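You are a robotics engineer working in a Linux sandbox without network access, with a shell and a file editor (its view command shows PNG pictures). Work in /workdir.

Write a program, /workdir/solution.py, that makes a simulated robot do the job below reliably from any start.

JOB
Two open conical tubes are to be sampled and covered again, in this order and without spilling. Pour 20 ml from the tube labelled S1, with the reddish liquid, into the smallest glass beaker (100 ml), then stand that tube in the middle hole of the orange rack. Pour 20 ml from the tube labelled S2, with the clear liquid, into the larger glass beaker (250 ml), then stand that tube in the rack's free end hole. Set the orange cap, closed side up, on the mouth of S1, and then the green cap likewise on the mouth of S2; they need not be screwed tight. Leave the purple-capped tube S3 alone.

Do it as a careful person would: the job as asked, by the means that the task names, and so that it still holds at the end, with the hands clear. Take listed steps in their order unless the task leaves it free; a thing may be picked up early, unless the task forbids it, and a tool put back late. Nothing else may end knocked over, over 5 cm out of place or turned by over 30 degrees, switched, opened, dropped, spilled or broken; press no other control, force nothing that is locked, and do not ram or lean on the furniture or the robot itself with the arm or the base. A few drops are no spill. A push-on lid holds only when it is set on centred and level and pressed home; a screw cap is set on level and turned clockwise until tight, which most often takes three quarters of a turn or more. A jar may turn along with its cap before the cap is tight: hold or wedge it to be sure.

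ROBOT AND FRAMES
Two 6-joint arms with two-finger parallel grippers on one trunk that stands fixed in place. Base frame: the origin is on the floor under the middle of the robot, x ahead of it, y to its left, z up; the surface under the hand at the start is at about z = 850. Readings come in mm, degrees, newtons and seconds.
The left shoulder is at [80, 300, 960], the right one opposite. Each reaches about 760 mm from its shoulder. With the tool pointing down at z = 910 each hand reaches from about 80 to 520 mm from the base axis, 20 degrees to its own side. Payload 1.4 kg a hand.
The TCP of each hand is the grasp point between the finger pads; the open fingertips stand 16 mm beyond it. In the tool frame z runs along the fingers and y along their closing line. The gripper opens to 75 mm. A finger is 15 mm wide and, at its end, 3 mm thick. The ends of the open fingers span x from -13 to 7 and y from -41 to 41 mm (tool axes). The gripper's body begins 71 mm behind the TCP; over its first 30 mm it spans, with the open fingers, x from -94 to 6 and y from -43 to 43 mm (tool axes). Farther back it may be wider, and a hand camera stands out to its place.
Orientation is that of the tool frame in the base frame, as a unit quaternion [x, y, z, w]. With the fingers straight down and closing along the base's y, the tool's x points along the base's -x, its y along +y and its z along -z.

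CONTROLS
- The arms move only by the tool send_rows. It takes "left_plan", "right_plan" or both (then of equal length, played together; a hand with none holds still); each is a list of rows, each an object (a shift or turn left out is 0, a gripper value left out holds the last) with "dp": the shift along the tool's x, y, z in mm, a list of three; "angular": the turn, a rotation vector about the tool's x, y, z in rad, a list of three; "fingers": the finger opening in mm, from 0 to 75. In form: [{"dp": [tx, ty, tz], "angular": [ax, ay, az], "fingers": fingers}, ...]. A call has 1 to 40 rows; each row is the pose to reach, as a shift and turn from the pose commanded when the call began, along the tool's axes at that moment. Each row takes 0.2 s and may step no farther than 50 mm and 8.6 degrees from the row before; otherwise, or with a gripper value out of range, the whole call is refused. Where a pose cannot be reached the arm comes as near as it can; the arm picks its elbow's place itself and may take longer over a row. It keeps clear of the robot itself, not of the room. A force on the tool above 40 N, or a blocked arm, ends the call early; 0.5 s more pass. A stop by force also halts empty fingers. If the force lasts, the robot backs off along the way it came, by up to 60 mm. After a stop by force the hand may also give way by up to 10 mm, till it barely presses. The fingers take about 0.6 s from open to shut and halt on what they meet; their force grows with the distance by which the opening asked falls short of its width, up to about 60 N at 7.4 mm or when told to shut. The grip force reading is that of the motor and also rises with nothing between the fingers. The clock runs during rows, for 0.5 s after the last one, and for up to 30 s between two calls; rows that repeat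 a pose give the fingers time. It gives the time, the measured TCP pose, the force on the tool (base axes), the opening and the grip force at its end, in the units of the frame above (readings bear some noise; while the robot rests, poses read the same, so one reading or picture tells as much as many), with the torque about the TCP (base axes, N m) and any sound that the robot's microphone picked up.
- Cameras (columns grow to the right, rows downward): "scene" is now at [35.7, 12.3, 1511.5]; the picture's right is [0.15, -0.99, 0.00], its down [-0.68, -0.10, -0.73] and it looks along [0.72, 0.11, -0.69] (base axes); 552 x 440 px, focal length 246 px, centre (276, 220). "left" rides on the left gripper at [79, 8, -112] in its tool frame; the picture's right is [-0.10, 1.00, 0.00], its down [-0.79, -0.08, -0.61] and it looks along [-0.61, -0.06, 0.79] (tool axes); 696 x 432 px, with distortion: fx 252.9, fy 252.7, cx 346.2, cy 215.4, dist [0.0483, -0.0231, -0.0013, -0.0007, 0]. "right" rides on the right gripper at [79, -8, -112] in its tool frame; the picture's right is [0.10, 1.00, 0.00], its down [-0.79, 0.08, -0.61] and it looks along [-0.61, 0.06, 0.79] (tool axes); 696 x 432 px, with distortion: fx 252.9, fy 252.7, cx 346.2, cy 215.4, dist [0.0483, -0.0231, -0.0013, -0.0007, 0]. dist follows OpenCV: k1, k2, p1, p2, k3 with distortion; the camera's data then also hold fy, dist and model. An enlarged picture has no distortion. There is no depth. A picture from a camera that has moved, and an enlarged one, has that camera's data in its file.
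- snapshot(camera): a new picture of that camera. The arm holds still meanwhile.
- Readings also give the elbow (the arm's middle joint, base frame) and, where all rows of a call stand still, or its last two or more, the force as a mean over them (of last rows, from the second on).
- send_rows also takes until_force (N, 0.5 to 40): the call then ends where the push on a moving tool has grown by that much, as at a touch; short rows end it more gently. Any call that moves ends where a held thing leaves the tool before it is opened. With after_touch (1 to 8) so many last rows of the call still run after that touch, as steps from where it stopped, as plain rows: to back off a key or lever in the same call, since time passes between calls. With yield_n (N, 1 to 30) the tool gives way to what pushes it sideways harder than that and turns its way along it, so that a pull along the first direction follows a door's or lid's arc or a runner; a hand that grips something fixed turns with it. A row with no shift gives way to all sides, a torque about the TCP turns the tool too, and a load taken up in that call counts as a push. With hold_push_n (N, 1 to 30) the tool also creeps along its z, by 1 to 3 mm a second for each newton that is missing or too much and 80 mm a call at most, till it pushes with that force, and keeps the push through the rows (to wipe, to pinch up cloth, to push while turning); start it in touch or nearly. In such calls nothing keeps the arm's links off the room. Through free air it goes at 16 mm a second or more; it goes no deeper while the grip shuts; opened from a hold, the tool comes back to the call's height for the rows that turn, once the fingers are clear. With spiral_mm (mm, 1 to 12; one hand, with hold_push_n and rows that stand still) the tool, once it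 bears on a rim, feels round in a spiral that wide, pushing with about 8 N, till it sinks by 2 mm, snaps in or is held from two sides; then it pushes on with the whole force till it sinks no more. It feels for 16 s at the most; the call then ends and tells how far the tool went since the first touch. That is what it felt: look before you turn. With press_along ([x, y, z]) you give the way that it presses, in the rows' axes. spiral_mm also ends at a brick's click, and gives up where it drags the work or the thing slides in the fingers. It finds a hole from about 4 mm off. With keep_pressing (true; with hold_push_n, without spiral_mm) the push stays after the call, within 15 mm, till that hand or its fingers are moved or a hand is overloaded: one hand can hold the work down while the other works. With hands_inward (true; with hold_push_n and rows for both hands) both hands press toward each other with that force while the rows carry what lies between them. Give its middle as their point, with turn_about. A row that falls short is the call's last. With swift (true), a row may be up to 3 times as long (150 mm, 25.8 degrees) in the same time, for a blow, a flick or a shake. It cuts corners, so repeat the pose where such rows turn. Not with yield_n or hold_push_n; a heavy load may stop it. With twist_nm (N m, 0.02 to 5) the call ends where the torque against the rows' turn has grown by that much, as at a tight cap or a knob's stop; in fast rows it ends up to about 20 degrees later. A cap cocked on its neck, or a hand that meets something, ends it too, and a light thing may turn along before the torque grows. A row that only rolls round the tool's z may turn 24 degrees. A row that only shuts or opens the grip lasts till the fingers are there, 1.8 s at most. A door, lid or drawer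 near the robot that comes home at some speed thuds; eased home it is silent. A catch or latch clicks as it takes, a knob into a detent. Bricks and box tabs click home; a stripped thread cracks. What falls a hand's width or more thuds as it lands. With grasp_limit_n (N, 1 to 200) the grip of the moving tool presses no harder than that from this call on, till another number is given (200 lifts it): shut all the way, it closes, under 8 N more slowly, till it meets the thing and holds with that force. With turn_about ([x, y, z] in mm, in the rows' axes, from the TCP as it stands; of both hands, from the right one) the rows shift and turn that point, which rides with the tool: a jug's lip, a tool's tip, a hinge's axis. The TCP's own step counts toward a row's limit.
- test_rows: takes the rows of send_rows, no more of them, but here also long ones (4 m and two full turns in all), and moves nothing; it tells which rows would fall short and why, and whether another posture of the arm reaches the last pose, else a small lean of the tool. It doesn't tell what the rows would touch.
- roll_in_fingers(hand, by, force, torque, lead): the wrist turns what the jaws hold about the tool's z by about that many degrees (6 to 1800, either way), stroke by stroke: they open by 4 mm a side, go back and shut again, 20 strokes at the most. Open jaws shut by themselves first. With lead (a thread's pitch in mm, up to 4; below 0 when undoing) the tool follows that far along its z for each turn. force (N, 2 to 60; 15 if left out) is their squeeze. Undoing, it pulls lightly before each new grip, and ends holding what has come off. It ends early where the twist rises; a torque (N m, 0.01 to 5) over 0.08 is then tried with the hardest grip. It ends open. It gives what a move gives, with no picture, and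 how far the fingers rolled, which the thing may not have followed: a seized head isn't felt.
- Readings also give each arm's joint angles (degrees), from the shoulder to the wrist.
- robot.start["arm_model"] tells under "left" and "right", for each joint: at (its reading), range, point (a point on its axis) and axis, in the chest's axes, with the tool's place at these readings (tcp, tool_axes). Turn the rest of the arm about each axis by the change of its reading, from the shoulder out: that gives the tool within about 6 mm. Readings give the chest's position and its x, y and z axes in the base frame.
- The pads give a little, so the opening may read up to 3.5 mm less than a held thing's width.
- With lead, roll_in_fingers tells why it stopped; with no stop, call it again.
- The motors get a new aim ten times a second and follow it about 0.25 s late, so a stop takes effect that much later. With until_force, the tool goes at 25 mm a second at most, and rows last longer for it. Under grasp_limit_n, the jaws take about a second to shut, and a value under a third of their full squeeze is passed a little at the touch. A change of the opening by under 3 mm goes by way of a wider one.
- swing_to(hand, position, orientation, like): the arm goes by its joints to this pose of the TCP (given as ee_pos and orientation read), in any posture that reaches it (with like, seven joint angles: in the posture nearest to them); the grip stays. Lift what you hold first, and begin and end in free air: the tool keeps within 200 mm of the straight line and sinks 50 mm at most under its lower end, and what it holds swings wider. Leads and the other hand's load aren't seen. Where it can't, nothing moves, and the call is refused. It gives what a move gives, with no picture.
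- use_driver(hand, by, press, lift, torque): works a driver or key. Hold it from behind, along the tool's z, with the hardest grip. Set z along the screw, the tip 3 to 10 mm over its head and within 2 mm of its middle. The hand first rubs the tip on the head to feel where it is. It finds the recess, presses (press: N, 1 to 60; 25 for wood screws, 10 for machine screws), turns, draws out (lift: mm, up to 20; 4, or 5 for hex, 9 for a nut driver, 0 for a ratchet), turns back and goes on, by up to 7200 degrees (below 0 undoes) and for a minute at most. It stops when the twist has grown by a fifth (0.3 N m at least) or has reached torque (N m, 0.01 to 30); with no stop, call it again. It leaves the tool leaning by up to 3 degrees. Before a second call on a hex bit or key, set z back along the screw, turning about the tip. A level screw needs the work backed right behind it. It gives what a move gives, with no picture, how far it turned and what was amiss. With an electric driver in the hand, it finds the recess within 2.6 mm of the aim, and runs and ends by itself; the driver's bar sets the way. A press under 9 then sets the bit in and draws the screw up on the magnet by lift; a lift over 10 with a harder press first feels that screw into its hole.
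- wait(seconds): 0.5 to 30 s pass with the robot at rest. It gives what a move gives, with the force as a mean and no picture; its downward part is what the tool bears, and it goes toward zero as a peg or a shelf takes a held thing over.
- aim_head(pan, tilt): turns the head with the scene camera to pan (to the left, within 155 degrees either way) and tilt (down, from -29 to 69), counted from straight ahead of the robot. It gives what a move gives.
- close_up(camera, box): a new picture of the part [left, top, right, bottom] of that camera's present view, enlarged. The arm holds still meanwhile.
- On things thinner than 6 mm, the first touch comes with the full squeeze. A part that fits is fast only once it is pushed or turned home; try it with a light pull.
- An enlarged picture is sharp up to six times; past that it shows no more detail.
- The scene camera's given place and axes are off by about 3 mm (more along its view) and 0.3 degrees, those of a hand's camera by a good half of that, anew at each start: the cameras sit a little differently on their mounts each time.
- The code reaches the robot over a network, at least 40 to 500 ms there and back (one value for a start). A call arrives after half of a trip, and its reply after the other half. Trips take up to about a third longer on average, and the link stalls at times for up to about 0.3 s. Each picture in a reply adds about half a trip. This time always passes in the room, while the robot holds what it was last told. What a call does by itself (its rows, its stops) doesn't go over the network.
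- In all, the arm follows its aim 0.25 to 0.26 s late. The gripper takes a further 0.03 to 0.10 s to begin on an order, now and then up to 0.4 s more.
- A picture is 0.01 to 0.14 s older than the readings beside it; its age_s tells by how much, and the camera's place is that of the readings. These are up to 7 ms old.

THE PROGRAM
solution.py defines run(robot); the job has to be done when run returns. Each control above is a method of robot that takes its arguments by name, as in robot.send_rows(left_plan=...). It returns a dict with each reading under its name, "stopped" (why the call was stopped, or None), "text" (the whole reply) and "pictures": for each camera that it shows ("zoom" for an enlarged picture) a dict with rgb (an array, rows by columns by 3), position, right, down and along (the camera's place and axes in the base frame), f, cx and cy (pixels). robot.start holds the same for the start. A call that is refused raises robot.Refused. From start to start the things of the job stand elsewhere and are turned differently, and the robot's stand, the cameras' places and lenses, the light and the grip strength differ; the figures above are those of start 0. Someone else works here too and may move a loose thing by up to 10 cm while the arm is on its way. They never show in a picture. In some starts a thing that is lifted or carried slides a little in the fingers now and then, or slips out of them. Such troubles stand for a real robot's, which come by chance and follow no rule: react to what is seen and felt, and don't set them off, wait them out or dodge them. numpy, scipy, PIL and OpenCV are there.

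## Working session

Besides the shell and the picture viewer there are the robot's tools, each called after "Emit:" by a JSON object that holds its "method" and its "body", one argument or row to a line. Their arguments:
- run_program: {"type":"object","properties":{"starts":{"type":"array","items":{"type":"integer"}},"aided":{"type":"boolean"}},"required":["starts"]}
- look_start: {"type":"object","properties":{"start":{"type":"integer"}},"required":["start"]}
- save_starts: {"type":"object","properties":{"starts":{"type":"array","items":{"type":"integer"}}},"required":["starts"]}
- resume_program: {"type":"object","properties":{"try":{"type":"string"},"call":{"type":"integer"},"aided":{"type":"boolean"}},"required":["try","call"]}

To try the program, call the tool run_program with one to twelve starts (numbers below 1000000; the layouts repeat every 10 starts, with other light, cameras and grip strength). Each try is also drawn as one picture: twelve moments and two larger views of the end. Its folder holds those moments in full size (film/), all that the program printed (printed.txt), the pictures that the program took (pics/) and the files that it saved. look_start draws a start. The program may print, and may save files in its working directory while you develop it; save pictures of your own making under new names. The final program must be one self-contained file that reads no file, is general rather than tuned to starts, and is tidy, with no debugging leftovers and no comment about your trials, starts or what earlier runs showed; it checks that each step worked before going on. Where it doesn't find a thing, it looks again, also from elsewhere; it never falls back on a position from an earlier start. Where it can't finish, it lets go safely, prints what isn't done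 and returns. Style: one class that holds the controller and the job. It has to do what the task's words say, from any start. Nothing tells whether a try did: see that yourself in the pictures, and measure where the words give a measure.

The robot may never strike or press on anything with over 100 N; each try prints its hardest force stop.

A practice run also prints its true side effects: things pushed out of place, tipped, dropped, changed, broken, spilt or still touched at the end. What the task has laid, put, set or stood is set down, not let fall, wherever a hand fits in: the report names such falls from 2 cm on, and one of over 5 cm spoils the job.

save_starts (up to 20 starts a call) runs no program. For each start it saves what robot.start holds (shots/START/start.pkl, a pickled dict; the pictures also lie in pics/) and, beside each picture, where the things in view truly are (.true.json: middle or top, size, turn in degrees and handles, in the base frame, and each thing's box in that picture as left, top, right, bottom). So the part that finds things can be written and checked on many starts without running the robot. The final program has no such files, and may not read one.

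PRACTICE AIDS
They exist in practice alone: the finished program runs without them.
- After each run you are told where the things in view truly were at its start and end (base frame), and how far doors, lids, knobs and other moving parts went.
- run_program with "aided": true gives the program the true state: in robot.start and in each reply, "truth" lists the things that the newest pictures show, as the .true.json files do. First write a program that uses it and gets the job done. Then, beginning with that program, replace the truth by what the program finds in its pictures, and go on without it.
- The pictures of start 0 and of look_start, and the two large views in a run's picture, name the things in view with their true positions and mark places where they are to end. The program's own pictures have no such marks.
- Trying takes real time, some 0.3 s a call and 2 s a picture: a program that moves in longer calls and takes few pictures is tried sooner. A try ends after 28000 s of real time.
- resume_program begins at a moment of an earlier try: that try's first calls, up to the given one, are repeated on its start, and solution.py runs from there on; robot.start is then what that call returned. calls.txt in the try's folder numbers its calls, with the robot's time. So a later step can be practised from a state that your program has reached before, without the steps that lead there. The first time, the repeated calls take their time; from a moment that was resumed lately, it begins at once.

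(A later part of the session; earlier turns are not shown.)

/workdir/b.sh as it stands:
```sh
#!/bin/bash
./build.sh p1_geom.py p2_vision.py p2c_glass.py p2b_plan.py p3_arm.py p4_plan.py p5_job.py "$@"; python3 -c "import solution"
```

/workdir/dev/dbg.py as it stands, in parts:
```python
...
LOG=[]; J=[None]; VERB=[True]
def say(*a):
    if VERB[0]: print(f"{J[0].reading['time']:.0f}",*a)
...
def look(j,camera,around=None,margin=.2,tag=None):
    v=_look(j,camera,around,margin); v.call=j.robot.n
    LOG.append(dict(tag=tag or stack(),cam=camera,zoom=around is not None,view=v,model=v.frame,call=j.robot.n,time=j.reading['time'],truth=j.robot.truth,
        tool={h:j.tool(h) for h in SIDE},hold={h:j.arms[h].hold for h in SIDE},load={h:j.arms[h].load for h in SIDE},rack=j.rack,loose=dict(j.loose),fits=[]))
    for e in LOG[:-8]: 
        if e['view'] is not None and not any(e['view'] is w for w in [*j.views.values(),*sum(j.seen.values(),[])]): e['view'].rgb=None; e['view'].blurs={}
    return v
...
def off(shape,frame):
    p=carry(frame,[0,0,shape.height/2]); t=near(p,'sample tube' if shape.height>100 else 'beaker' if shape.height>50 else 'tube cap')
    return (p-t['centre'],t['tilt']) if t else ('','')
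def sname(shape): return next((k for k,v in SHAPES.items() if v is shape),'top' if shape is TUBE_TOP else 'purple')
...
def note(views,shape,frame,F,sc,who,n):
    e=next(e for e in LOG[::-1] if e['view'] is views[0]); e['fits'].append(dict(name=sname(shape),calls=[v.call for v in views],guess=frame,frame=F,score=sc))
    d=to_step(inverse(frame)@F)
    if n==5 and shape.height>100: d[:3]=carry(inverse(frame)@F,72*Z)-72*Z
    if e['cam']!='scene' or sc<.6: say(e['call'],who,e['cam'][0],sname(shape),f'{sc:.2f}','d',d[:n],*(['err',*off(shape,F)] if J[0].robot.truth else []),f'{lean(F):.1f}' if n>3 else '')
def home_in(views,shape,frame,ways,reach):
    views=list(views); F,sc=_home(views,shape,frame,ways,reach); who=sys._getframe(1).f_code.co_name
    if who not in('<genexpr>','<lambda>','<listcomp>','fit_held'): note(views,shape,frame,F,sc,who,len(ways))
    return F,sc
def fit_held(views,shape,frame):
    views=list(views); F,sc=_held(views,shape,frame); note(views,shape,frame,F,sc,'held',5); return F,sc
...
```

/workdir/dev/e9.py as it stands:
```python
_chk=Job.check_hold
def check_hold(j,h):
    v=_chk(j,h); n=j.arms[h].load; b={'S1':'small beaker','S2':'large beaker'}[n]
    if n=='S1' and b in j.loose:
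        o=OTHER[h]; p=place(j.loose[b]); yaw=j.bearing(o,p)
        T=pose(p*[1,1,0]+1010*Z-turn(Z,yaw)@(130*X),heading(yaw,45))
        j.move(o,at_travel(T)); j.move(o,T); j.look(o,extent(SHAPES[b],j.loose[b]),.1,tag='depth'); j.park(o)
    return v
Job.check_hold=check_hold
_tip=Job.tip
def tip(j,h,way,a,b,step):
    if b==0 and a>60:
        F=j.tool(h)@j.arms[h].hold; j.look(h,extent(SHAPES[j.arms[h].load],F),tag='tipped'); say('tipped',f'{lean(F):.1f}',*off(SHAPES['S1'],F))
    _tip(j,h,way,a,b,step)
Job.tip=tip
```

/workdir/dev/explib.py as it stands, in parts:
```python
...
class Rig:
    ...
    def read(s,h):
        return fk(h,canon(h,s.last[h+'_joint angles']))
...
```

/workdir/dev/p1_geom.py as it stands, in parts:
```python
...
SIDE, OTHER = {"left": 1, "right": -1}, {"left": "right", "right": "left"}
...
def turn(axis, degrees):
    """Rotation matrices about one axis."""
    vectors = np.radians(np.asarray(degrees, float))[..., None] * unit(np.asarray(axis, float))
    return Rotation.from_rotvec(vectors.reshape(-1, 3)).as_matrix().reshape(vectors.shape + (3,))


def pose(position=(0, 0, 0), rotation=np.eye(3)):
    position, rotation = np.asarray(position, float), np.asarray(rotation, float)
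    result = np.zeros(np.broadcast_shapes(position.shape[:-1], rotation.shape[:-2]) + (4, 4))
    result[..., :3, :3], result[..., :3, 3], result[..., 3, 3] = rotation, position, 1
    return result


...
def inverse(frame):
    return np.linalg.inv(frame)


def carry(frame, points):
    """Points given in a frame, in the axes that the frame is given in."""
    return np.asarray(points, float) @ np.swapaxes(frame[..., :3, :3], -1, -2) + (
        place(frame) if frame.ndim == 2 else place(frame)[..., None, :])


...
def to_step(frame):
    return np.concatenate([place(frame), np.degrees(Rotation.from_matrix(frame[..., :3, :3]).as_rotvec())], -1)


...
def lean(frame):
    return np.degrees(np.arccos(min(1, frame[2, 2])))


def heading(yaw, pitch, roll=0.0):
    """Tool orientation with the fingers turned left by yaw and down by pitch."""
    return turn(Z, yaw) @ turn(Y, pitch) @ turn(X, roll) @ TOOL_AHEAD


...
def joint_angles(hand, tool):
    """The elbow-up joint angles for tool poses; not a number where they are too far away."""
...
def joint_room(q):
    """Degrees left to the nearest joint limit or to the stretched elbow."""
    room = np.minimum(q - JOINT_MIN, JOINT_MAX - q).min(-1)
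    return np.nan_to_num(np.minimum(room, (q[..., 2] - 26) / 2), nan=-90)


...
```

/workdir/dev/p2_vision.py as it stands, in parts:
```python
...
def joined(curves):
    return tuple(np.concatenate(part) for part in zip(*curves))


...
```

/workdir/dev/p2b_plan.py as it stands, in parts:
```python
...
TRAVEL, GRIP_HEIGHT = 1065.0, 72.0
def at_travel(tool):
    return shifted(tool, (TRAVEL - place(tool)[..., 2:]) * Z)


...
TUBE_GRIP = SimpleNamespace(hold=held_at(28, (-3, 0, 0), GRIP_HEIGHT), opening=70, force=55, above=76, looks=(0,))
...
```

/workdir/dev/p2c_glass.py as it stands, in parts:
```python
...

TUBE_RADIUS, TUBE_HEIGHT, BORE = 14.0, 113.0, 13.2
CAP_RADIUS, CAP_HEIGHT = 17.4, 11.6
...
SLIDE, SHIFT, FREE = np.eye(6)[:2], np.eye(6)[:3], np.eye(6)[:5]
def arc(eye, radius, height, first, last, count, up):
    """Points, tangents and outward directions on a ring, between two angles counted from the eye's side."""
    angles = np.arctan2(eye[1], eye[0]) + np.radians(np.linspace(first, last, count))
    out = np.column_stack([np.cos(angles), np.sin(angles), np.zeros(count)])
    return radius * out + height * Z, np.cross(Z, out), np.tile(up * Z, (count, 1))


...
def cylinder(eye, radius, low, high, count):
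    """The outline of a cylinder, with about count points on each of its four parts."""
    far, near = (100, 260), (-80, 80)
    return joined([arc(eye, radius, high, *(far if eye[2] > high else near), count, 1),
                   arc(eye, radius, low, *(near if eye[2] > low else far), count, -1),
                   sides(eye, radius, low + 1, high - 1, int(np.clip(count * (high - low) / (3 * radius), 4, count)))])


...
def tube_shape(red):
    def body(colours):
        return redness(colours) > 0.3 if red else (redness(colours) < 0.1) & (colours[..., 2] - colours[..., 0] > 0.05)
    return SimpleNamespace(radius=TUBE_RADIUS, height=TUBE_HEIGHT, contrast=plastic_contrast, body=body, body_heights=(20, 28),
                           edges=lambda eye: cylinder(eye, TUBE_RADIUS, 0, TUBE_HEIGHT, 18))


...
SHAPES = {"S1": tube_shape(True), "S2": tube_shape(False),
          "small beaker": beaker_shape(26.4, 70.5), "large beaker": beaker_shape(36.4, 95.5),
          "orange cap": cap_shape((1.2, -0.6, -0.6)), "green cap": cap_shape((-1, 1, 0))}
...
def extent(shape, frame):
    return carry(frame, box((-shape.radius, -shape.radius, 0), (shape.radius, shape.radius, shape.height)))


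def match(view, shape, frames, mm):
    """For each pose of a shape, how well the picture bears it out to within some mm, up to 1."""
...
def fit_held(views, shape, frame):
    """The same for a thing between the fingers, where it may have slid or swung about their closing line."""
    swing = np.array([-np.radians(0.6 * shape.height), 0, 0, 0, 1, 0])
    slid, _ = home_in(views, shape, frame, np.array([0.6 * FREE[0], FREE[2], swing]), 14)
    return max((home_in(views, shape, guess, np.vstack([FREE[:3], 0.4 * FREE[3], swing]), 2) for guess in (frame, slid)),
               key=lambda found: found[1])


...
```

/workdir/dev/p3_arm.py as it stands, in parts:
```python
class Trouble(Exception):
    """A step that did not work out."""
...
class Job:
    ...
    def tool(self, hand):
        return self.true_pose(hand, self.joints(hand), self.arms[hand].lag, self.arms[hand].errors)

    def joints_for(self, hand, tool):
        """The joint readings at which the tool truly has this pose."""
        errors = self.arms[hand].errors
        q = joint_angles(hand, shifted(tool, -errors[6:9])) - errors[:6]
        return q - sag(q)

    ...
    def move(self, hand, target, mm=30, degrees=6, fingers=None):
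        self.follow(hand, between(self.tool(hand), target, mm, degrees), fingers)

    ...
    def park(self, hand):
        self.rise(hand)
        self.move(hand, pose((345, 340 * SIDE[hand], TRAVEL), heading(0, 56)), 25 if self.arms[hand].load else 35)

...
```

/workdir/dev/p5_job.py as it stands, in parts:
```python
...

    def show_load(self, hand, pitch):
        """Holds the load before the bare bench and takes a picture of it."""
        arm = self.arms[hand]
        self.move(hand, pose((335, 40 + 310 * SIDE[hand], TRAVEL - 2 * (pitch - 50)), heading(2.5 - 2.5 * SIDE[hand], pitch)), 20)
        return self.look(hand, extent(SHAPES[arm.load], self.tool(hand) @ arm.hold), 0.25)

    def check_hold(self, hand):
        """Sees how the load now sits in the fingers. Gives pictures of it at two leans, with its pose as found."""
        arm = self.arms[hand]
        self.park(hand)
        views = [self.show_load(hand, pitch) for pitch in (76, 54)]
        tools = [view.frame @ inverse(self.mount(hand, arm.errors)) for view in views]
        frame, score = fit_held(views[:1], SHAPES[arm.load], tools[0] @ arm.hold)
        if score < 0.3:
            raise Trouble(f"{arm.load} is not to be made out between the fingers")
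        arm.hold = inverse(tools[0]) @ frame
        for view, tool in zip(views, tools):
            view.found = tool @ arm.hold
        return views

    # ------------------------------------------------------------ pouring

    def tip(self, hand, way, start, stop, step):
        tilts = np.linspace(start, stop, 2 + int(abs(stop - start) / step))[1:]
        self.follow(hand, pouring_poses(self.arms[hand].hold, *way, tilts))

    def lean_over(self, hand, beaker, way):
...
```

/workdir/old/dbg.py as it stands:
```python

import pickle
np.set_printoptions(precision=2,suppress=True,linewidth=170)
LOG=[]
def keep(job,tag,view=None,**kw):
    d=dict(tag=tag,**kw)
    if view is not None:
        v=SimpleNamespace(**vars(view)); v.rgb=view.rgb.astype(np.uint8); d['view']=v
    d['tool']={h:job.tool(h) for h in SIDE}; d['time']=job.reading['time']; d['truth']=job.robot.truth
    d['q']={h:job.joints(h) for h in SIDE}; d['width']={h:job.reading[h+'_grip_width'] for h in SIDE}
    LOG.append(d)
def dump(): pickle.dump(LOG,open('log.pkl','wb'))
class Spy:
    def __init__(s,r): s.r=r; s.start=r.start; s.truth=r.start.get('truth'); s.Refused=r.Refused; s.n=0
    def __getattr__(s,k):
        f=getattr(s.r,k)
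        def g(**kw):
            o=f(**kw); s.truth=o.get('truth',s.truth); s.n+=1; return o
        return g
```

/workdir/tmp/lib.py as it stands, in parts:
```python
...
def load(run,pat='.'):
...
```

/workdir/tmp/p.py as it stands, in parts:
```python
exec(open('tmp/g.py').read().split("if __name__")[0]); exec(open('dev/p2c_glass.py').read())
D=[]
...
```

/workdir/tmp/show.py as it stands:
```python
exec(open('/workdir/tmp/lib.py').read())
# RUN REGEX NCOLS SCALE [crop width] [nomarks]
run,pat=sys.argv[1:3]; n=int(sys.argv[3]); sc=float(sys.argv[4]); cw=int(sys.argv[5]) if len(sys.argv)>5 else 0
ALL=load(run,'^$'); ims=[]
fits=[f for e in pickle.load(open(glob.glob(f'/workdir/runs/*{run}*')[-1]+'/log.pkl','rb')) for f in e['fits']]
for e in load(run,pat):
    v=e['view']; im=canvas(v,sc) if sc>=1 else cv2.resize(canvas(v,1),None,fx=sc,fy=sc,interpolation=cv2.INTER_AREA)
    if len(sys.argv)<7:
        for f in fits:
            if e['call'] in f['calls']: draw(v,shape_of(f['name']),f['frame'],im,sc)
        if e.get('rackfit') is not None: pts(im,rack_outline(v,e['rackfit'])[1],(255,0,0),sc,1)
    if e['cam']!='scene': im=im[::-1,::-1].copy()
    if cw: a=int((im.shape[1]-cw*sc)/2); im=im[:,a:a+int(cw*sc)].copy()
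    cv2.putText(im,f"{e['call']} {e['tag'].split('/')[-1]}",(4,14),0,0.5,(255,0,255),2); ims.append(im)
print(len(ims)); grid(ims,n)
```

Emit:
{"method": "run_program", "body": {
  "starts": [30,35],
  "aided": true
}}

```text
start 30: the program ran to its end; ended at 118 s after 67 calls; force stops 0; side effects: none; picture: runs/015_start30/film.png
truly, at the start (base frame, mm): sample tube middle [608.0, -211.0, 906.0], turned -131.0 degrees; beaker middle [658.0, -113.0, 886.0], turned 34.0 degrees; tube rack hole 3 top [430.0, -50.0, 854.0], turned -90.0 degrees; sample tube middle [548.0, 138.0, 906.0], turned -178.0 degrees; beaker middle [541.0, 11.0, 898.0], turned -131.0 degrees; tube rack hole 1 top [430.0, 34.0, 854.0], turned -90.0 degrees; tube cap middle [460.0, 130.0, 856.0], turned -90.0 degrees; tube cap middle [480.0, 200.0, 856.0], turned -90.0 degrees; sample tube middle [430.0, -134.0, 910.0], turned -90.0 degrees; tube cap middle [430.0, -134.0, 964.0], turned -90.0 degrees; tube rack middle [430.0, -50.0, 877.0], turned -90.0 degrees; tip drawer middle [575.0, 450.0, 716.0], slid to 0.0 (shut 0.0, open 380.0); sponge middle [750.0, -290.0, 866.0]; lab cleaner bottle trigger middle [743.0, -395.0, 1030.0], turned to -0.0 degrees (shut 0.0, open 20.0); pipette stand middle [740.0, 450.0, 959.0], turned -90.0 degrees; hand pipette middle [740.0, 450.0, 985.0], turned -90.0 degrees
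truly, at the end (base frame, mm): sample tube middle [610.0, -213.0, 906.0], turned -131.0 degrees; beaker middle [658.0, -113.0, 886.0], turned 34.0 degrees; tube rack hole 3 top [430.0, -50.0, 854.0], turned -90.0 degrees; sample tube middle [548.0, 138.0, 906.0], turned -178.0 degrees; beaker middle [541.0, 11.0, 898.0], turned -131.0 degrees; tube rack hole 1 top [430.0, 34.0, 854.0], turned -90.0 degrees; tube cap middle [460.0, 130.0, 856.0], turned -90.0 degrees; tube cap middle [480.0, 200.0, 856.0], turned -90.0 degrees; tube cap middle [430.0, -134.0, 964.0], turned -90.0 degrees; sample tube middle [430.0, -134.0, 910.0], turned -90.0 degrees; tube rack middle [430.0, -50.0, 877.0], turned -90.0 degrees; lab cleaner bottle trigger middle [743.0, -395.0, 1030.0], turned to -0.0 degrees (shut 0.0, open 20.0); pipette plunger middle [740.0, 450.0, 1096.0], slid to -0.0 (shut 0.0, open 14.0); hand pipette middle [740.0, 450.0, 985.0], turned -90.0 degrees; tip drawer middle [575.0, 450.0, 716.0], slid to 0.0 (shut 0.0, open 380.0)
truly, parts that move: tip drawer slides from 0 (shut) to 380 (open) mm: 0 at the start, 0 to 0 on the way, 0 at the end; lab cleaner bottle trigger turns from 0 (shut) to 20 (open) degrees: -0 at the start, -0 to -0 on the way, -0 at the end; dial turns from 0 (shut) to 355 (open) degrees: 0 at the start, 0 to 0 on the way, 0 at the end; pipette plunger slides from 0 (shut) to 14 (open) mm: -0 at the start, -0 to -0 on the way, -0 at the end
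err [-7.2 65.7 11.8] 0 
61 38 search s large beaker 0.21 d [2.4 3.8] err [ 60.4 -47.2  11.8] 0 
61 38 search s large beaker 0.21 d [ 2.4 -0.2] err [ 60.4 -47.2  11.8] 0 
61 39 search s large beaker 0.00 d [3.1 1. ] err [118.1 370.   -0.2] 0 
61 39 search s large beaker 0.00 d [-0.9  1. ] err [118.1 370.   -0.2] 0 
61 39 search s large beaker -0.01 d [0.  0.9] err [ 87.  369.9  -0.2] 0 
61 39 search s large beaker 0.58 d [3.7 1.4] err [ 2.7  2.4 -0.2] 0 
61 39 search s large beaker 0.58 d [-0.3 -2.6] err [ 2.7  2.4 -0.2] 0 
61 39 search s large beaker 0.58 d [-0.3  1.4] err [ 2.7  2.4 -0.2] 0 
61 37 search s orange cap 0.28 d [-4.1  3.1] err [  61.9   17.1 -108.2] 0 
61 37 search s orange cap 0.28 d [3.9 3.1] err [  61.9   17.1 -108.2] 0 
61 37 search s orange cap 0.28 d [-4.1 -0.9] err [  61.9   17.1 -108.2] 0 
61 37 search s orange cap 0.28 d [ 3.9 -0.9] err [  61.9   17.1 -108.2] 0 
61 37 search s orange cap 0.28 d [-0.1  3.1] err [  61.9   17.1 -108.2] 0 
61 37 search s orange cap 0.28 d [-0.1 -0.9] err [  61.9   17.1 -108.2] 0 
61 37 search s green cap 0.21 d [-5.   2.5] err [ 317.  -175.5 -108.2] 0 
61 37 search s green cap 0.23 d [-2.2  5.1] err [ 315.8 -176.9 -108.2] 0 
61 37 search s green cap 0.23 d [-2.2 -2.7] err [ 315.8 -176.7 -108.2] 0 
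61 37 search s green cap 0.23 d [1.8 1.3] err [ 315.8 -176.7 -108.2] 0 
61 37 search s green cap 0.23 d [ 1.8 -2.7] err [ 315.8 -176.7 -108.2] 0 
61 37 search s green cap 0.23 d [-2.2  1.3] err [ 315.8 -176.7 -108.2] 0 
61 38 search s green cap 0.57 d [ 4.2 -0.7] err [ 4.2  3.3 -0.2] 0 
61 38 search s green cap 0.57 d [-3.8  3.3] err [ 4.2  3.3 -0.2] 0 
61 38 search s green cap 0.57 d [ 0.2 -4.7] err [ 4.2  3.3 -0.2] 0 
61 38 search s green cap 0.57 d [-3.8 -0.7] err [ 4.2  3.3 -0.2] 0 
61 38 search s green cap 0.57 d [0.2 3.3] err [ 4.2  3.3 -0.2] 0 
61 38 search s green cap 0.57 d [ 0.2 -0.7] err [ 4.2  3.3 -0.2] 0 
73 48 spot r S1 0.86 d [-3.7  0.9  0.9] err [0.  1.5 1.4] 0 
78 51 spot r S1 0.69 d [-1.4 -0.5 -0.6] err [-1.2  0.8  0.9] 0 
89 take right S1 True 26.9 59.7
89 LEVEL [40, 48] 65.4 0.33/0.08 ['65.0', '65.7']
97 59 held r S1 0.61 d [ 1.   0.2 15.4  1.3 -7. ] err [ 11.7   3.8 -36.1] 26 41.4
97 TROUBLE a pose is out of the left arm's reach
Stopped: a pose is out of the left arm's reach. Not done: pour 20 ml from S1 into the small beaker; stand S1 in the middle hole; pour 20 ml from S2 into the large beaker; stand S2 in the free end hole; set the orange cap on S1; set the green cap on S2.
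118 calls 67

start 35: the program ran to its end; ended at 115 s after 68 calls; force stops 0; side effects: none; picture: runs/015_start35/film.png
truly, at the start (base frame, mm): sample tube middle [488.0, -225.0, 906.0], turned 49.0 degrees; beaker middle [651.0, -93.0, 886.0], turned 39.0 degrees; tube rack hole 3 top [430.0, 50.0, 854.0], turned -90.0 degrees; sample tube middle [642.0, 151.0, 906.0], turned -173.0 degrees; beaker middle [546.0, 86.0, 898.0], turned 39.0 degrees; tube rack hole 1 top [430.0, 134.0, 854.0], turned -90.0 degrees; tube cap middle [460.0, 230.0, 856.0], turned -90.0 degrees; tube cap middle [480.0, 300.0, 856.0], turned -90.0 degrees; tube rack middle [430.0, 50.0, 877.0], turned -90.0 degrees; sample tube middle [430.0, -34.0, 910.0], turned -90.0 degrees; tube cap middle [430.0, -34.0, 964.0], turned -90.0 degrees; tip drawer middle [575.0, 550.0, 716.0], slid to 0.0 (shut 0.0, open 380.0); pipette stand middle [740.0, 550.0, 959.0], turned -90.0 degrees; hand pipette middle [740.0, 550.0, 985.0], turned -90.0 degrees
truly, at the end (base frame, mm): sample tube middle [494.0, -223.0, 906.0], turned 48.0 degrees; beaker middle [651.0, -93.0, 886.0], turned 39.0 degrees; tube rack hole 3 top [430.0, 50.0, 854.0], turned -90.0 degrees; sample tube middle [642.0, 151.0, 906.0], turned -173.0 degrees; beaker middle [546.0, 86.0, 898.0], turned 39.0 degrees; tube rack hole 1 top [430.0, 134.0, 854.0], turned -90.0 degrees; tube cap middle [460.0, 230.0, 856.0], turned -90.0 degrees; tube cap middle [480.0, 300.0, 856.0], turned -90.0 degrees; tube cap middle [430.0, -34.0, 964.0], turned -90.0 degrees; sample tube middle [430.0, -34.0, 910.0], turned -90.0 degrees; tube rack middle [430.0, 50.0, 877.0], turned -90.0 degrees; lab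 cleaner bottle trigger middle [743.0, -295.0, 1030.0], turned to -0.0 degrees (shut 0.0, open 20.0); pipette plunger middle [740.0, 550.0, 1096.0], slid to -0.0 (shut 0.0, open 14.0); hand pipette middle [740.0, 550.0, 985.0], turned -90.0 degrees; lab cleaner bottle middle [770.0, -310.0, 962.0], turned -30.0 degrees
truly, parts that move: tip drawer slides from 0 (shut) to 380 (open) mm: 0 at the start, 0 to 0 on the way, 0 at the end; lab cleaner bottle trigger turns from 0 (shut) to 20 (open) degrees: -0 at the start, -0 to -0 on the way, -0 at the end; pipette plunger slides from 0 (shut) to 14 (open) mm: -0 at the start, -0 to -0 on the way, -0 at the end; dial turns from 0 (shut) to 355 (open) degrees: 0 at the start, 0 to 0 on the way, 0 at the end
arge beaker 0.05 d [ 4.2 -0.5] err [ 26.2 -70.5  -0.2] 0 
60 39 search s large beaker 0.06 d [ 1.6 -0.1] err [71.6 13.9 -0.2] 0 
60 37 search s orange cap 0.25 d [0.4 4.2] err [  66.4   26.2 -108.2] 0 
60 37 search s orange cap 0.25 d [-3.6  0.2] err [  66.4   26.2 -108.2] 0 
60 37 search s orange cap 0.25 d [ 0.4 -3.8] err [  66.4   26.2 -108.2] 0 
60 37 search s orange cap 0.25 d [4.4 4.2] err [  66.4   26.2 -108.2] 0 
60 37 search s orange cap 0.25 d [4.4 0.2] err [  66.4   26.2 -108.2] 0 
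60 37 search s orange cap 0.25 d [0.4 0.2] err [  66.4   26.2 -108.2] 0 
60 38 search s orange cap 0.25 d [0.4 4.3] err [  66.4   26.4 -108.2] 0 
60 38 search s orange cap 0.25 d [-3.6  0.4] err [  66.4   26.4 -108.2] 0 
60 38 search s orange cap 0.25 d [4.4 4.3] err [  66.4   26.4 -108.2] 0 
60 38 search s orange cap 0.25 d [ 0.4 -3.6] err [  66.4   26.4 -108.2] 0 
60 38 search s orange cap 0.25 d [4.4 0.4] err [  66.4   26.4 -108.2] 0 
60 38 search s orange cap 0.25 d [0.4 0.4] err [  66.4   26.4 -108.2] 0 
60 37 search s green cap 0.22 d [-5.  1.] err [ 321.  -177.  -108.2] 0 
60 37 search s green cap 0.25 d [-2.5  5.1] err [ 319.5 -176.9 -108.2] 0 
60 37 search s green cap 0.25 d [-2.5 -2.7] err [ 319.5 -176.7 -108.2] 0 
60 37 search s green cap 0.25 d [ 1.5 -2.7] err [ 319.5 -176.7 -108.2] 0 
60 37 search s green cap 0.25 d [-2.5  1.3] err [ 319.5 -176.7 -108.2] 0 
60 37 search s green cap 0.25 d [1.5 1.3] err [ 319.5 -176.7 -108.2] 0 
60 38 search s green cap 0.25 d [1.5 5. ] err [ 319.5 -177.  -108.2] 0 
60 38 search s green cap 0.22 d [-5.   0.7] err [ 321.  -177.3 -108.2] 0 
60 38 search s green cap 0.25 d [-2.5  5. ] err [ 319.5 -177.  -108.2] 0 
60 38 search s green cap 0.25 d [ 1.2 -2.9] err [ 319.2 -176.9 -108.2] 0 
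60 38 search s green cap 0.25 d [1.2 1.1] err [ 319.2 -176.9 -108.2] 0 
60 38 search s green cap 0.25 d [-2.8  1.1] err [ 319.2 -176.9 -108.2] 0 
72 48 spot r S1 0.78 d [-5.9 -0.5 -1.6] err [-1.1 -3.5 -1.1] 0 
77 51 spot r S1 0.69 d [ 0.5  1.8 -0. ] err [-0.9 -1.6 -1.1] 0 
89 take right S1 True 26.5 58.9
89 LEVEL [40, 48] 65.7 0.33/0.16 ['65.9', '65.6']
97 60 held r S1 0.60 d [ 1.5  2.6 14.5 -0.3 -5. ] err [  9.7  -1.  -31.4] 26 42.5
97 TROUBLE a pose is out of the left arm's reach
Stopped: a pose is out of the left arm's reach. Not done: pour 20 ml from S1 into the small beaker; stand S1 in the middle hole; pour 20 ml from S2 into the large beaker; stand S2 in the free end hole; set the orange cap on S1; set the green cap on S2.
115 calls 68
```

```bash
cd /workdir && sed -i "s/'<listcomp>','fit_held')/'<listcomp>','fit_held','search')/" dev/dbg.py && python3 tmp/show.py 015_start30 "right z" 4 0.7 && cp tmp/m.png tmp/m1.png && python3 tmp/show.py 015_start35 "right z" 4 0.7 && python3 -c "
import cv2,numpy as np; cv2.imwrite('/workdir/tmp/m.png',np.vstack([cv2.imread('/workdir/tmp/m1.png'),cv2.imread('/workdir/tmp/m.png')]))"
```

```text
4
4
```

View /workdir/tmp/m.png

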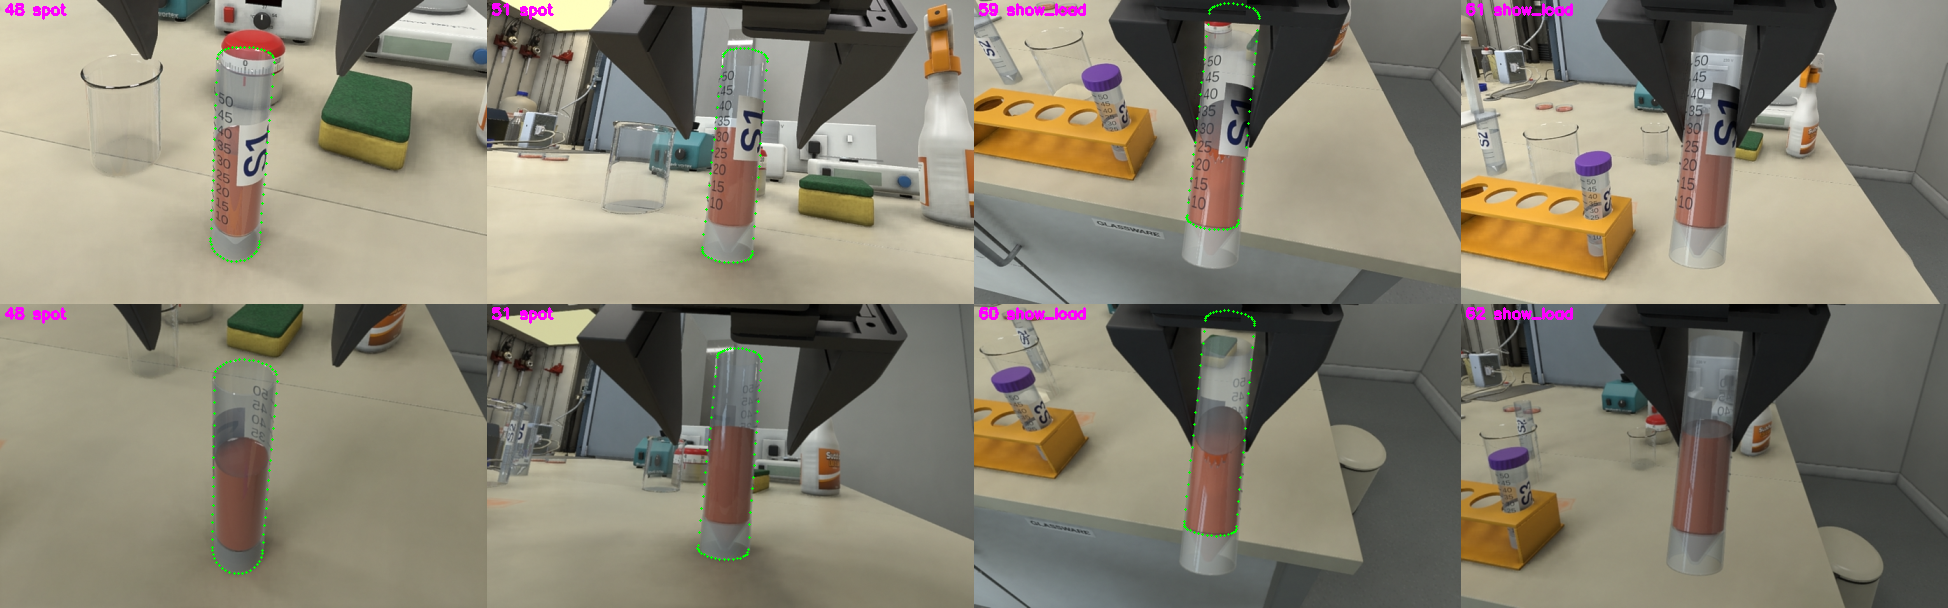

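```bash
cd /workdir && cat > tmp/t.py <<'E'
exec(open('/workdir/tmp/lib.py').read())
for h,y in(('left',350),('right',-280)):
    print([ (x,z,p,round(float(joint_room(joint_angles(h,pose((x,y,z),heading(0,p))))),1)) for x,z,p in((395,1025,76),(410,1025,76),(410,1030,74),(395,1060,56))])
for e in load('012_start7',r"^(63|85|87|105|152) ")+load('015_start35',r"^(48|51) ")+load('015_start30',r"^(48|51) "):
    v=e['view']; sh=SHAPES['S1']
    F,sc=fit_held([v],sh,e['tool']['right']@TUBE_GRIP.hold) if e['load']['right'] else home_in([v],sh,e['fits'][0]['frame'] if e['fits'] else e['loose']['S1'],SHIFT,6)
    zs=np.arange(12,22,.1); o=SimpleNamespace(edges=lambda eye:arc(eye,BORE,0,-70,70,20,-1),contrast=plastic_contrast)
    s=match(v,o,F@pose(zs[:,None]*Z),.2); w=np.maximum(s-.8*s.max(),0); print(e['call'],round(sc,2),round((w*zs).sum()/w.sum(),1),s.max().round(2))
E
python3 tmp/t.py
```

```text
[(395, 1025, 76, 14.0), (410, 1025, 76, 13.1), (410, 1030, 74, 14.5), (395, 1060, 56, 31.3)]
[(395, 1025, 76, 14.3), (410, 1025, 76, 13.4), (410, 1030, 74, 14.9), (395, 1060, 56, 31.6)]
63 0.75 16.0 0.56
85 0.68 16.9 0.81
87 0.65 16.9 0.77
105 0.66 16.7 0.81
152 0.64 17.3 0.82
48 0.78 15.4 0.6
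51 0.69 16.3 0.67
48 0.86 15.3 0.49
51 0.69 16.3 0.69
```

```bash
cd /workdir && python3 - <<'E'
s=open('dev/p2c_glass.py').read()
s=s.replace('''    return SimpleNamespace(radius=TUBE_RADIUS, height=TUBE_HEIGHT, contrast=plastic_contrast, body=body, body_heights=(20, 28),
                           edges=lambda eye: cylinder(eye, TUBE_RADIUS, 0, TUBE_HEIGHT, 18))''','''
    def edges(eye):
        return joined([cylinder(eye, TUBE_RADIUS, 0, TUBE_HEIGHT, 18), arc(eye, BORE, CONE_TOP, -70, 70, 14 * red, -1)])

    return SimpleNamespace(radius=TUBE_RADIUS, height=TUBE_HEIGHT, contrast=plastic_contrast, edges=edges,
                           body=body, body_heights=(20, 28))''')
s=s.replace("TUBE_RADIUS, TUBE_HEIGHT, BORE = 14.0, 113.0, 13.2","TUBE_RADIUS, TUBE_HEIGHT, BORE, CONE_TOP = 14.0, 113.0, 13.2, 16.6")
s=s.replace('''    slid, _ = home_in(views, shape, frame, np.array([0.6 * FREE[0], FREE[2], swing]), 14)
    return max((home_in(views, shape, guess, np.vstack([FREE[:3], 0.4 * FREE[3], swing]), 2) for guess in (frame, slid)),
               key=lambda found: found[1])
''','''    moved, _ = home_in(views, shape, frame, np.array([0.6 * FREE[0], FREE[2], swing]), 14)
    stayed, moved = (home_in(views, shape, guess, np.vstack([FREE[:3], 0.4 * FREE[3], swing]), 2) for guess in (frame, moved))
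    return moved if moved[1] > stayed[1] + 0.02 else stayed
''')
open('dev/p2c_glass.py','w').write(s)
s=open('dev/p5_job.py').read()
a=s.index('    def show_load'); b=s.index('    # ------------------------------------------------------------ pouring')
s=s[:a]+'''    def check_hold(self, hand):
        """Holds the tube before the bare bench, at two leans, and sees how it now sits in the fingers.

        Gives the pictures, each with the tube's pose as found.
        """
        arm, views = self.arms[hand], []
        shape, mount = SHAPES[arm.load], self.mount(hand, arm.errors)
        self.park(hand)
        for height, pitch in ((TRAVEL - 35, 75), (TRAVEL, 54)):
            self.move(hand, pose((400, 30 + 315 * SIDE[hand], height), heading(2.5 - 2.5 * SIDE[hand], pitch)), 20)
            views.append(self.look(hand, extent(shape, self.tool(hand) @ arm.hold), 0.25))
        hold, score = fit_held([SimpleNamespace(**{**vars(view), "frame": mount}) for view in views], shape, arm.hold)
        if score < 0.3:
            raise Trouble(f"{arm.load} is not to be made out between the fingers")
        arm.hold = hold
        for view in views:
            view.found = view.frame @ inverse(mount) @ hold
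        return views

'''+s[b:]
open('dev/p5_job.py','w').write(s)
s=open('dev/dbg.py').read()
s=s.replace("e=next(e for e in LOG[::-1] if e['view'] is views[0]); e['fits']","e=next(e for e in LOG[::-1] if e['call']==views[0].call); held=e['view'] is not views[0]; G=inverse(views[0].frame)@F\n    if held:\n        for v in views: w=next(x for x in LOG[::-1] if x['call']==v.call); w['fits'].append(dict(name=sname(shape),calls=[v.call],frame=w['view'].frame@G,score=sc))\n        D=inverse(TUBE_GRIP.hold)@F; say(e['call'],'HOLD',f'{sc:.2f}',carry(D,72*Z)-72*Z,to_step(D)[3:5],*(['err',*off(shape,w['view'].frame@G),f\"{lean(w['view'].frame@G):.1f}\"] if J[0].robot.truth else [])); return\n    e['fits']")
open('dev/dbg.py','w').write(s)
s=open('dev/e9.py').read()
s=s.replace('''        T=pose(p*[1,1,0]+1010*Z-turn(Z,yaw)@(130*X),heading(yaw,45))
''','''        T=next(T for back in range(130,400,20) for T in [pose(p*[1,1,0]+1030*Z-turn(Z,yaw)@(back*X),heading(yaw,42))] if joint_room(j.joints_for(o,np.array([T,at_travel(T)]))).min()>3)
''')
open('dev/e9.py','w').write(s)
E
cat > tmp/t.py <<'E'
exec(open('/workdir/tmp/lib.py').read())
for r,p in(('015_start30','^(59|61) '),('015_start35','^(60|62) ')):
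    L=load(r,p); e=L[0]; M=inverse(e['tool']['right'])@e['view'].frame
    F,sc=fit_held([SimpleNamespace(**{**vars(x['view']),'frame':M}) for x in L],SHAPES['S1'],e['hold']['right']); D=inverse(e['hold']['right'])@F; print(sc,carry(D,72*Z)-72*Z,to_step(D)[3:5])
E
python3 tmp/t.py; ./b.sh dbg.py e9.py
```

```text
0.6359774 [-0.44 -0.09  0.55] [ 0.96 -1.37]
0.5992085 [-1.06  1.95 -0.51] [-0.75 -1.61]
```

Emit:
{"method": "run_program", "body": {
  "starts": [30,35],
  "aided": true
}}

```text
start 30: the program ran to its end; ended at 558 s after 297 calls; force stops 0; side effects: none; picture: runs/016_start30/film.png
truly, at the start (base frame, mm): sample tube middle [608.0, -211.0, 906.0], turned -131.0 degrees; beaker middle [658.0, -113.0, 886.0], turned 34.0 degrees; tube rack hole 3 top [430.0, -50.0, 854.0], turned -90.0 degrees; sample tube middle [548.0, 138.0, 906.0], turned -178.0 degrees; beaker middle [541.0, 11.0, 898.0], turned -131.0 degrees; tube rack hole 1 top [430.0, 34.0, 854.0], turned -90.0 degrees; tube cap middle [460.0, 130.0, 856.0], turned -90.0 degrees; tube cap middle [480.0, 200.0, 856.0], turned -90.0 degrees; sample tube middle [430.0, -134.0, 910.0], turned -90.0 degrees; tube cap middle [430.0, -134.0, 964.0], turned -90.0 degrees; tube rack middle [430.0, -50.0, 877.0], turned -90.0 degrees; tip drawer middle [575.0, 450.0, 716.0], slid to 0.0 (shut 0.0, open 380.0); sponge middle [750.0, -290.0, 866.0]; lab cleaner bottle trigger middle [743.0, -395.0, 1030.0], turned to -0.0 degrees (shut 0.0, open 20.0); pipette stand middle [740.0, 450.0, 959.0], turned -90.0 degrees; hand pipette middle [740.0, 450.0, 985.0], turned -90.0 degrees
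truly, at the end (base frame, mm): sample tube middle [431.0, -51.0, 910.0], turned -121.0 degrees; beaker middle [658.0, -113.0, 886.0], turned 34.0 degrees; tube rack hole 3 top [430.0, -50.0, 854.0], turned -90.0 degrees; sample tube middle [431.0, 34.0, 910.0], turned 165.0 degrees; beaker middle [541.0, 11.0, 898.0], turned -130.0 degrees; tube rack hole 1 top [430.0, 34.0, 854.0], turned -90.0 degrees; tube cap middle [466.0, 131.0, 856.0], turned -30.0 degrees; tube cap middle [480.0, 200.0, 856.0], turned -90.0 degrees; tube cap middle [430.0, -134.0, 964.0], turned -90.0 degrees; sample tube middle [430.0, -134.0, 910.0], turned -90.0 degrees; tube rack middle [430.0, -50.0, 877.0], turned -90.0 degrees; lab cleaner bottle trigger middle [743.0, -395.0, 1030.0], turned to -0.0 degrees (shut 0.0, open 20.0); pipette plunger middle [740.0, 450.0, 1096.0], slid to -0.0 (shut 0.0, open 14.0); hand pipette middle [740.0, 450.0, 985.0], turned -90.0 degrees; tip drawer middle [575.0, 450.0, 716.0], slid to 0.0 (shut 0.0, open 380.0)
truly, parts that move: tip drawer slides from 0 (shut) to 380 (open) mm: 0 at the start, 0 to 0 on the way, 0 at the end; lab cleaner bottle trigger turns from 0 (shut) to 20 (open) degrees: -0 at the start, -0 to -0 on the way, -0 at the end; dial turns from 0 (shut) to 355 (open) degrees: 0 at the start, 0 to 0 on the way, 0 at the end; pipette plunger slides from 0 (shut) to 14 (open) mm: -0 at the start, -0 to -0 on the way, -0 at the end; heater dial turns from 0 (shut) to 140 (open) degrees: 0 at the start, 0 to 0 on the way, 0 at the end; heater switch turns from 0 (shut) to 24 (open) degrees: -0 at the start, -0 to -0 on the way, -0 at the end; balance switch turns from 0 (shut) to 24 (open) degrees: -0 at the start, -0 to -0 on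 the way, -0 at the end; vortex speed dial turns from 0 (shut) to 120 (open) degrees: 0 at the start, 0 to 0 on the way, 0 at the end
e in the small beaker.
261 134 held l S1 0.57 d [ 0.  -0.2  0.4  0.2  0.3] err [2.8 2.  0.3] 1 0.4
261    miss [ 3.1  2.5 22.5]
274 148 held l S1 0.56 d [-0.1 -0.2  1.1  0.2  0.2] err [2.7 2.6 1.4] 0 0.3
274    miss [ 0.6 -0.   4.6]
278 ENTER 8.1 [-0.9, -1.9, 0.3]
310 161 inspect l top 0.97 d [-0.2  0.1 -8.6 -0.3 -1.2] err [ 2.6  2.6 -8.3] 0 1.3
310 INSPECT S1 (array([ 1.4, -0.3, -8.6]), np.float64(1.3))
318 173 spot l S2 0.76 d [-2.8  0.7 -0.8] err [ 1.2  4.1 -0.2] 0 
323 176 spot l S2 0.65 d [ 0.2 -0.1 -0.9] err [ 1.3  3.9 -1.2] 0 
334 take left S2 True 27.6 59.8
334 LEVEL [170, 173] 75.5 0.63/0.49 ['75.3', '75.5']
342 184 HOLD 0.66 [ 4.2 -0.7 -0.9] [0.1 3.1] err [ 0.6  1.8 -2. ] 26 29.1
342 pour plan 15 [543.8  13.2 983.5] -31 -72
354 194 spot l large beaker 0.48 d [-1.9  4.4] err [ 1.   6.5 -0.2] 0 
366 tipped 80.1 [ 4.3  0.2 -1.8] 79
371 POUR 80.0 reached 80.1
380 202 HOLD 0.64 [ 7.5 -1.  -1.8] [0.3 4.8] err [ 3.5  1.6 -4.5] 26 30.5
380 LEVEL [202, 204] 59.2 0.33/0.17 ['59.2', '59.2']
389 207 spot l large beaker 0.45 d [-0.8  0.6] err [ 0.2  7.2 -0.2] 0 
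400 tipped 84.9 [ 6.2 -1.6 -3.5] 83
406 POUR 84.9 reached 84.9
414 215 HOLD 0.63 [ 7.4 -1.  -1.8] [0.1 4.6] err [ 3.6  1.  -4.2] 26 30.1
414 LEVEL [215, 217] 41.7 0.59/0.07 ['41.7', '41.5']
424 220 spot l large beaker 0.50 d [-0.6  0.6] err [ 0.4  7.1 -0.2] 0 
433 tipped 85.4 [ 6.5 -1.  -3.2] 83
439 POUR 85.5 reached 85.4
448 228 HOLD 0.63 [ 7.7 -1.1 -1.8] [0.3 5. ] err [ 4.1  1.  -5.1] 26 30.7
448 LEVEL [228, 230] 37.0 0.67/0.04 ['37.2', '36.9']
21.1 ml of S2 are in the large beaker.
461 239 held l S2 0.62 d [-10.6   1.3   1.6  -0.9  -5.2] err [ 2.3  3.9 -0.5] 5 5.3
461    miss [-0.8  2.5 23.9]
469 248 held l S2 0.69 d [ 1.5 -0.2 -0.4 -0.  -0.3] err [ 2.2  3.5 -0. ] 1 0.5
469    miss [0.9 0.1 4.2]
473 254 held l S2 0.68 d [ 0.2 -0.1  0.3 -0.1  0.4] err [2.  3.3 0.2] 1 0.4
473    miss [0.1 0.1 4.4]
477 ENTER 7.8 [-1.8, 1.7, -0.3]
508 267 inspect l top 0.95 d [-0.6  1.  -5.9 -0.8 -1.3] err [ 2.9  3.3 -5.6] 0 1.6
508 INSPECT S2 (array([ 1.1,  0. , -5.9]), np.float64(1.6))
516 279 spot l orange cap 0.82 d [-0.5 -2.5 -1.3] err [ 1.3  2.6 -1.5] 0 
520 282 spot l orange cap 0.84 d [-0.7  0.7 -0.2] err [ 1.7  3.4 -1.7] 0 
522 284 spot l orange cap 0.81 d [ 0.1 -0.2  0.2] err [ 1.6  3.3 -1.5] 0 
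538 take left orange cap True 34.2 12.5
538 TROUBLE there is no room to set orange cap down
Stopped: there is no room to set orange cap down. Not done: set the orange cap on S1; set the green cap on S2.
558 calls 297

start 35: the program ran to its end; ended at 180 s after 96 calls; force stops 0; side effects: none; picture: runs/016_start35/film.png
truly, at the start (base frame, mm): sample tube middle [488.0, -225.0, 906.0], turned 49.0 degrees; beaker middle [651.0, -93.0, 886.0], turned 39.0 degrees; tube rack hole 3 top [430.0, 50.0, 854.0], turned -90.0 degrees; sample tube middle [642.0, 151.0, 906.0], turned -173.0 degrees; beaker middle [546.0, 86.0, 898.0], turned 39.0 degrees; tube rack hole 1 top [430.0, 134.0, 854.0], turned -90.0 degrees; tube cap middle [460.0, 230.0, 856.0], turned -90.0 degrees; tube cap middle [480.0, 300.0, 856.0], turned -90.0 degrees; tube rack middle [430.0, 50.0, 877.0], turned -90.0 degrees; sample tube middle [430.0, -34.0, 910.0], turned -90.0 degrees; tube cap middle [430.0, -34.0, 964.0], turned -90.0 degrees; tip drawer middle [575.0, 550.0, 716.0], slid to 0.0 (shut 0.0, open 380.0); pipette stand middle [740.0, 550.0, 959.0], turned -90.0 degrees; hand pipette middle [740.0, 550.0, 985.0], turned -90.0 degrees
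truly, at the end (base frame, mm): sample tube middle [492.0, -224.0, 906.0], turned 46.0 degrees; beaker middle [651.0, -93.0, 886.0], turned 39.0 degrees; tube rack hole 3 top [430.0, 50.0, 854.0], turned -90.0 degrees; sample tube middle [642.0, 151.0, 906.0], turned -173.0 degrees; beaker middle [546.0, 86.0, 898.0], turned 39.0 degrees; tube rack hole 1 top [430.0, 134.0, 854.0], turned -90.0 degrees; tube cap middle [460.0, 230.0, 856.0], turned -90.0 degrees; tube cap middle [480.0, 300.0, 856.0], turned -90.0 degrees; tube cap middle [430.0, -34.0, 964.0], turned -90.0 degrees; sample tube middle [430.0, -34.0, 910.0], turned -90.0 degrees; tube rack middle [430.0, 50.0, 877.0], turned -90.0 degrees; lab cleaner bottle trigger middle [743.0, -295.0, 1030.0], turned to -0.0 degrees (shut 0.0, open 20.0); pipette plunger middle [740.0, 550.0, 1096.0], slid to -0.0 (shut 0.0, open 14.0); hand pipette middle [740.0, 550.0, 985.0], turned -90.0 degrees
truly, parts that move: tip drawer slides from 0 (shut) to 380 (open) mm: 0 at the start, 0 to 0 on the way, 0 at the end; lab cleaner bottle trigger turns from 0 (shut) to 20 (open) degrees: -0 at the start, -0 to -0 on the way, -0 at the end; pipette plunger slides from 0 (shut) to 14 (open) mm: -0 at the start, -0 to -0 on the way, -0 at the end; dial turns from 0 (shut) to 355 (open) degrees: 0 at the start, 0 to 0 on the way, 0 at the end; balance switch turns from 0 (shut) to 24 (open) degrees: -0 at the start, -0 to -0 on the way, -0 at the end; heater dial turns from 0 (shut) to 140 (open) degrees: 0 at the start, 0 to 0 on the way, 0 at the end
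10 7 find_rack (183, 0.87) [ 5.7 -1.7 -0.  -0.   0.   0.4]
35 calib left 6 [  0.2  -0.9   0.3   2.5  -3.   -1.4   9.5 -11.5  -3.6   3.1   0.5  -3.7  -0.1  -0.1  -0.1]
60 calib right 6 [ -0.   -0.7   0.6  -3.9   1.1  -1.5 -15.4   2.3   2.6   1.7  -0.6  -2.4  -0.5   0.1   0.1]
72 48 spot r S1 0.70 d [-6.2 -0.8 -0.6] err [-1.8 -3.7 -0.1] 0 
77 51 spot r S1 0.68 d [ 0.6  2.2 -0.4] err [-1.6 -1.4 -0.5] 0 
88 take right S1 True 26.4 58.8
88 LEVEL [40, 48] 66.3 0.33/0.17 ['66.5', '65.9']
96 59 HOLD 0.69 [-1.2  0.8 -0.2] [ 0.4 -0.6] err [-2.1 -2.  -0.5] 26 26.0
108 pour plan 9 [654.4 -94.5 958.5] 11 64
119 74 spot r small beaker 0.67 d [-5.  -5.1] err [-1.6 -6.7 -0.8] 0 
130 tipped 82.0 [ 2.5 -7.6 -0.6] 80
136 POUR 82.5 reached 82.0
145 82 HOLD 0.64 [-4.3  0.7  8.1] [ 0.  -4.3] err [-3.4 -2.1 -0.2] 24 21.4
157 LEVEL [82, 84] 44.9 0.29/0.17 ['44.8', '44.9']
161 TROUBLE a pose is out of the right arm's reach
Stopped: a pose is out of the right arm's reach. Not done: pour 20 ml from S1 into the small beaker; stand S1 in the middle hole; pour 20 ml from S2 into the large beaker; stand S2 in the free end hole; set the orange cap on S1; set the green cap on S2.
180 calls 96
```

```bash
cd /workdir && head -40 runs/016_start30/printed.txt | cut -c1-150; python3 tmp/show.py 016_start30 "z .*check_hold" 8 0.85 260
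```

```text
10 7 find_rack (185, 0.88) [ 5.9  0.6 -0.   0.   0.  -0.2]
36 calib left 6 [ 0.1 -0.8  0.7  2.9 -1.2 -4.  15.6  1.6 -2.1  3.5  1.7 -3.1 -0.3 -0.1 -0.1]
61 calib right 6 [-0.8 -0.5  0.2  1.5 -0.8 -1.4  6.   6.8 -1.5  2.2 -0.8 -2.1 -0.4 -0.   0. ]
73 48 spot r S1 0.79 d [-2.7 -0.1  0.1] err [-0.8  1.3  0.6] 0 
78 51 spot r S1 0.68 d [-1.  -0.9 -0.2] err [-1.6  0.3  0.4] 0 
89 take right S1 True 26.5 60.2
89 LEVEL [40, 48] 66.6 0.33/0.05 ['66.9', '66.4']
97 59 HOLD 0.73 [-1.3 -0.2  0.7] [ 1.1 -1.3] err [-1.2  2.5  0.1] 27 25.2
110 pour plan 15 [ 660.1 -111.   958.5] 17 56
121 74 spot r small beaker 0.26 d [-1.7 -0.2] err [ 0.4  1.8 -0.8] 0 
132 tipped 82.0 [ 0.3 -0.1  2. ] 83
138 POUR 82.4 reached 82.0
147 82 HOLD 0.72 [-1.  -0.1  0.8] [ 0.6 -0.7] err [-1.   2.4 -0.4] 25 24.7
159 LEVEL [82, 84] 38.5 0.35/0.13 ['38.6', '38.4']
167 92 spot r small beaker 0.43 d [-0.3 -0.6] err [ 0.1  1.3 -0.8] 0 
177 tipped 83.6 [-0.2 -0.   2.4] 84
182 POUR 84.0 reached 83.6
191 100 HOLD 0.73 [-1.  -0.1  0.8] [ 0.5 -0.5] err [-1.6  2.2 -0.2] 25 24.8
204 LEVEL [100, 102] 37.5 0.38/0.12 ['37.6', '37.5']
212 110 spot r small beaker 0.43 d [-0.1 -1.3] err [ 0.3  0.5 -0.8] 0 
222 tipped 85.0 [-0.4  0.   2.9] 85
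227 POUR 85.4 reached 85.0
236 118 HOLD 0.72 [-1.1 -0.1  0.8] [ 0.4 -0.8] err [-1.6  2.1 -0.9] 25 24.4
249 LEVEL [118, 120] 29.3 0.36/0.10 ['29.0', '29.4']
20.4 ml of S1 are in the small beaker.
261 134 held l S1 0.57 d [ 0.  -0.2  0.4  0.2  0.3] err [2.8 2.  0.3] 1 0.4
261    miss [ 3.1  2.5 22.5]
274 148 held l S1 0.56 d [-0.1 -0.2  1.1  0.2  0.2] err [2.7 2.6 1.4] 0 0.3
274    miss [ 0.6 -0.   4.6]
278 ENTER 8.1 [-0.9, -1.9, 0.3]
310 161 inspect l top 0.97 d [-0.2  0.1 -8.6 -0.3 -1.2] err [ 2.6  2.6 -8.3] 0 1.3
310 INSPECT S1 (array([ 1.4, -0.3, -8.6]), np.float64(1.3))
318 173 spot l S2 0.76 d [-2.8  0.7 -0.8] err [ 1.2  4.1 -0.2] 0 
323 176 spot l S2 0.65 d [ 0.2 -0.1 -0.9] err [ 1.3  3.9 -1.2] 0 
334 take left S2 True 27.6 59.8
334 LEVEL [170, 173] 75.5 0.63/0.49 ['75.3', '75.5']
342 184 HOLD 0.66 [ 4.2 -0.7 -0.9] [0.1 3.1] err [ 0.6  1.8 -2. ] 26 29.1
342 pour plan 15 [543.8  13.2 983.5] -31 -72
354 194 spot l large beaker 0.48 d [-1.9  4.4] err [ 1.   6.5 -0.2] 0 
366 tipped 80.1 [ 4.3  0.2 -1.8] 79
16
```

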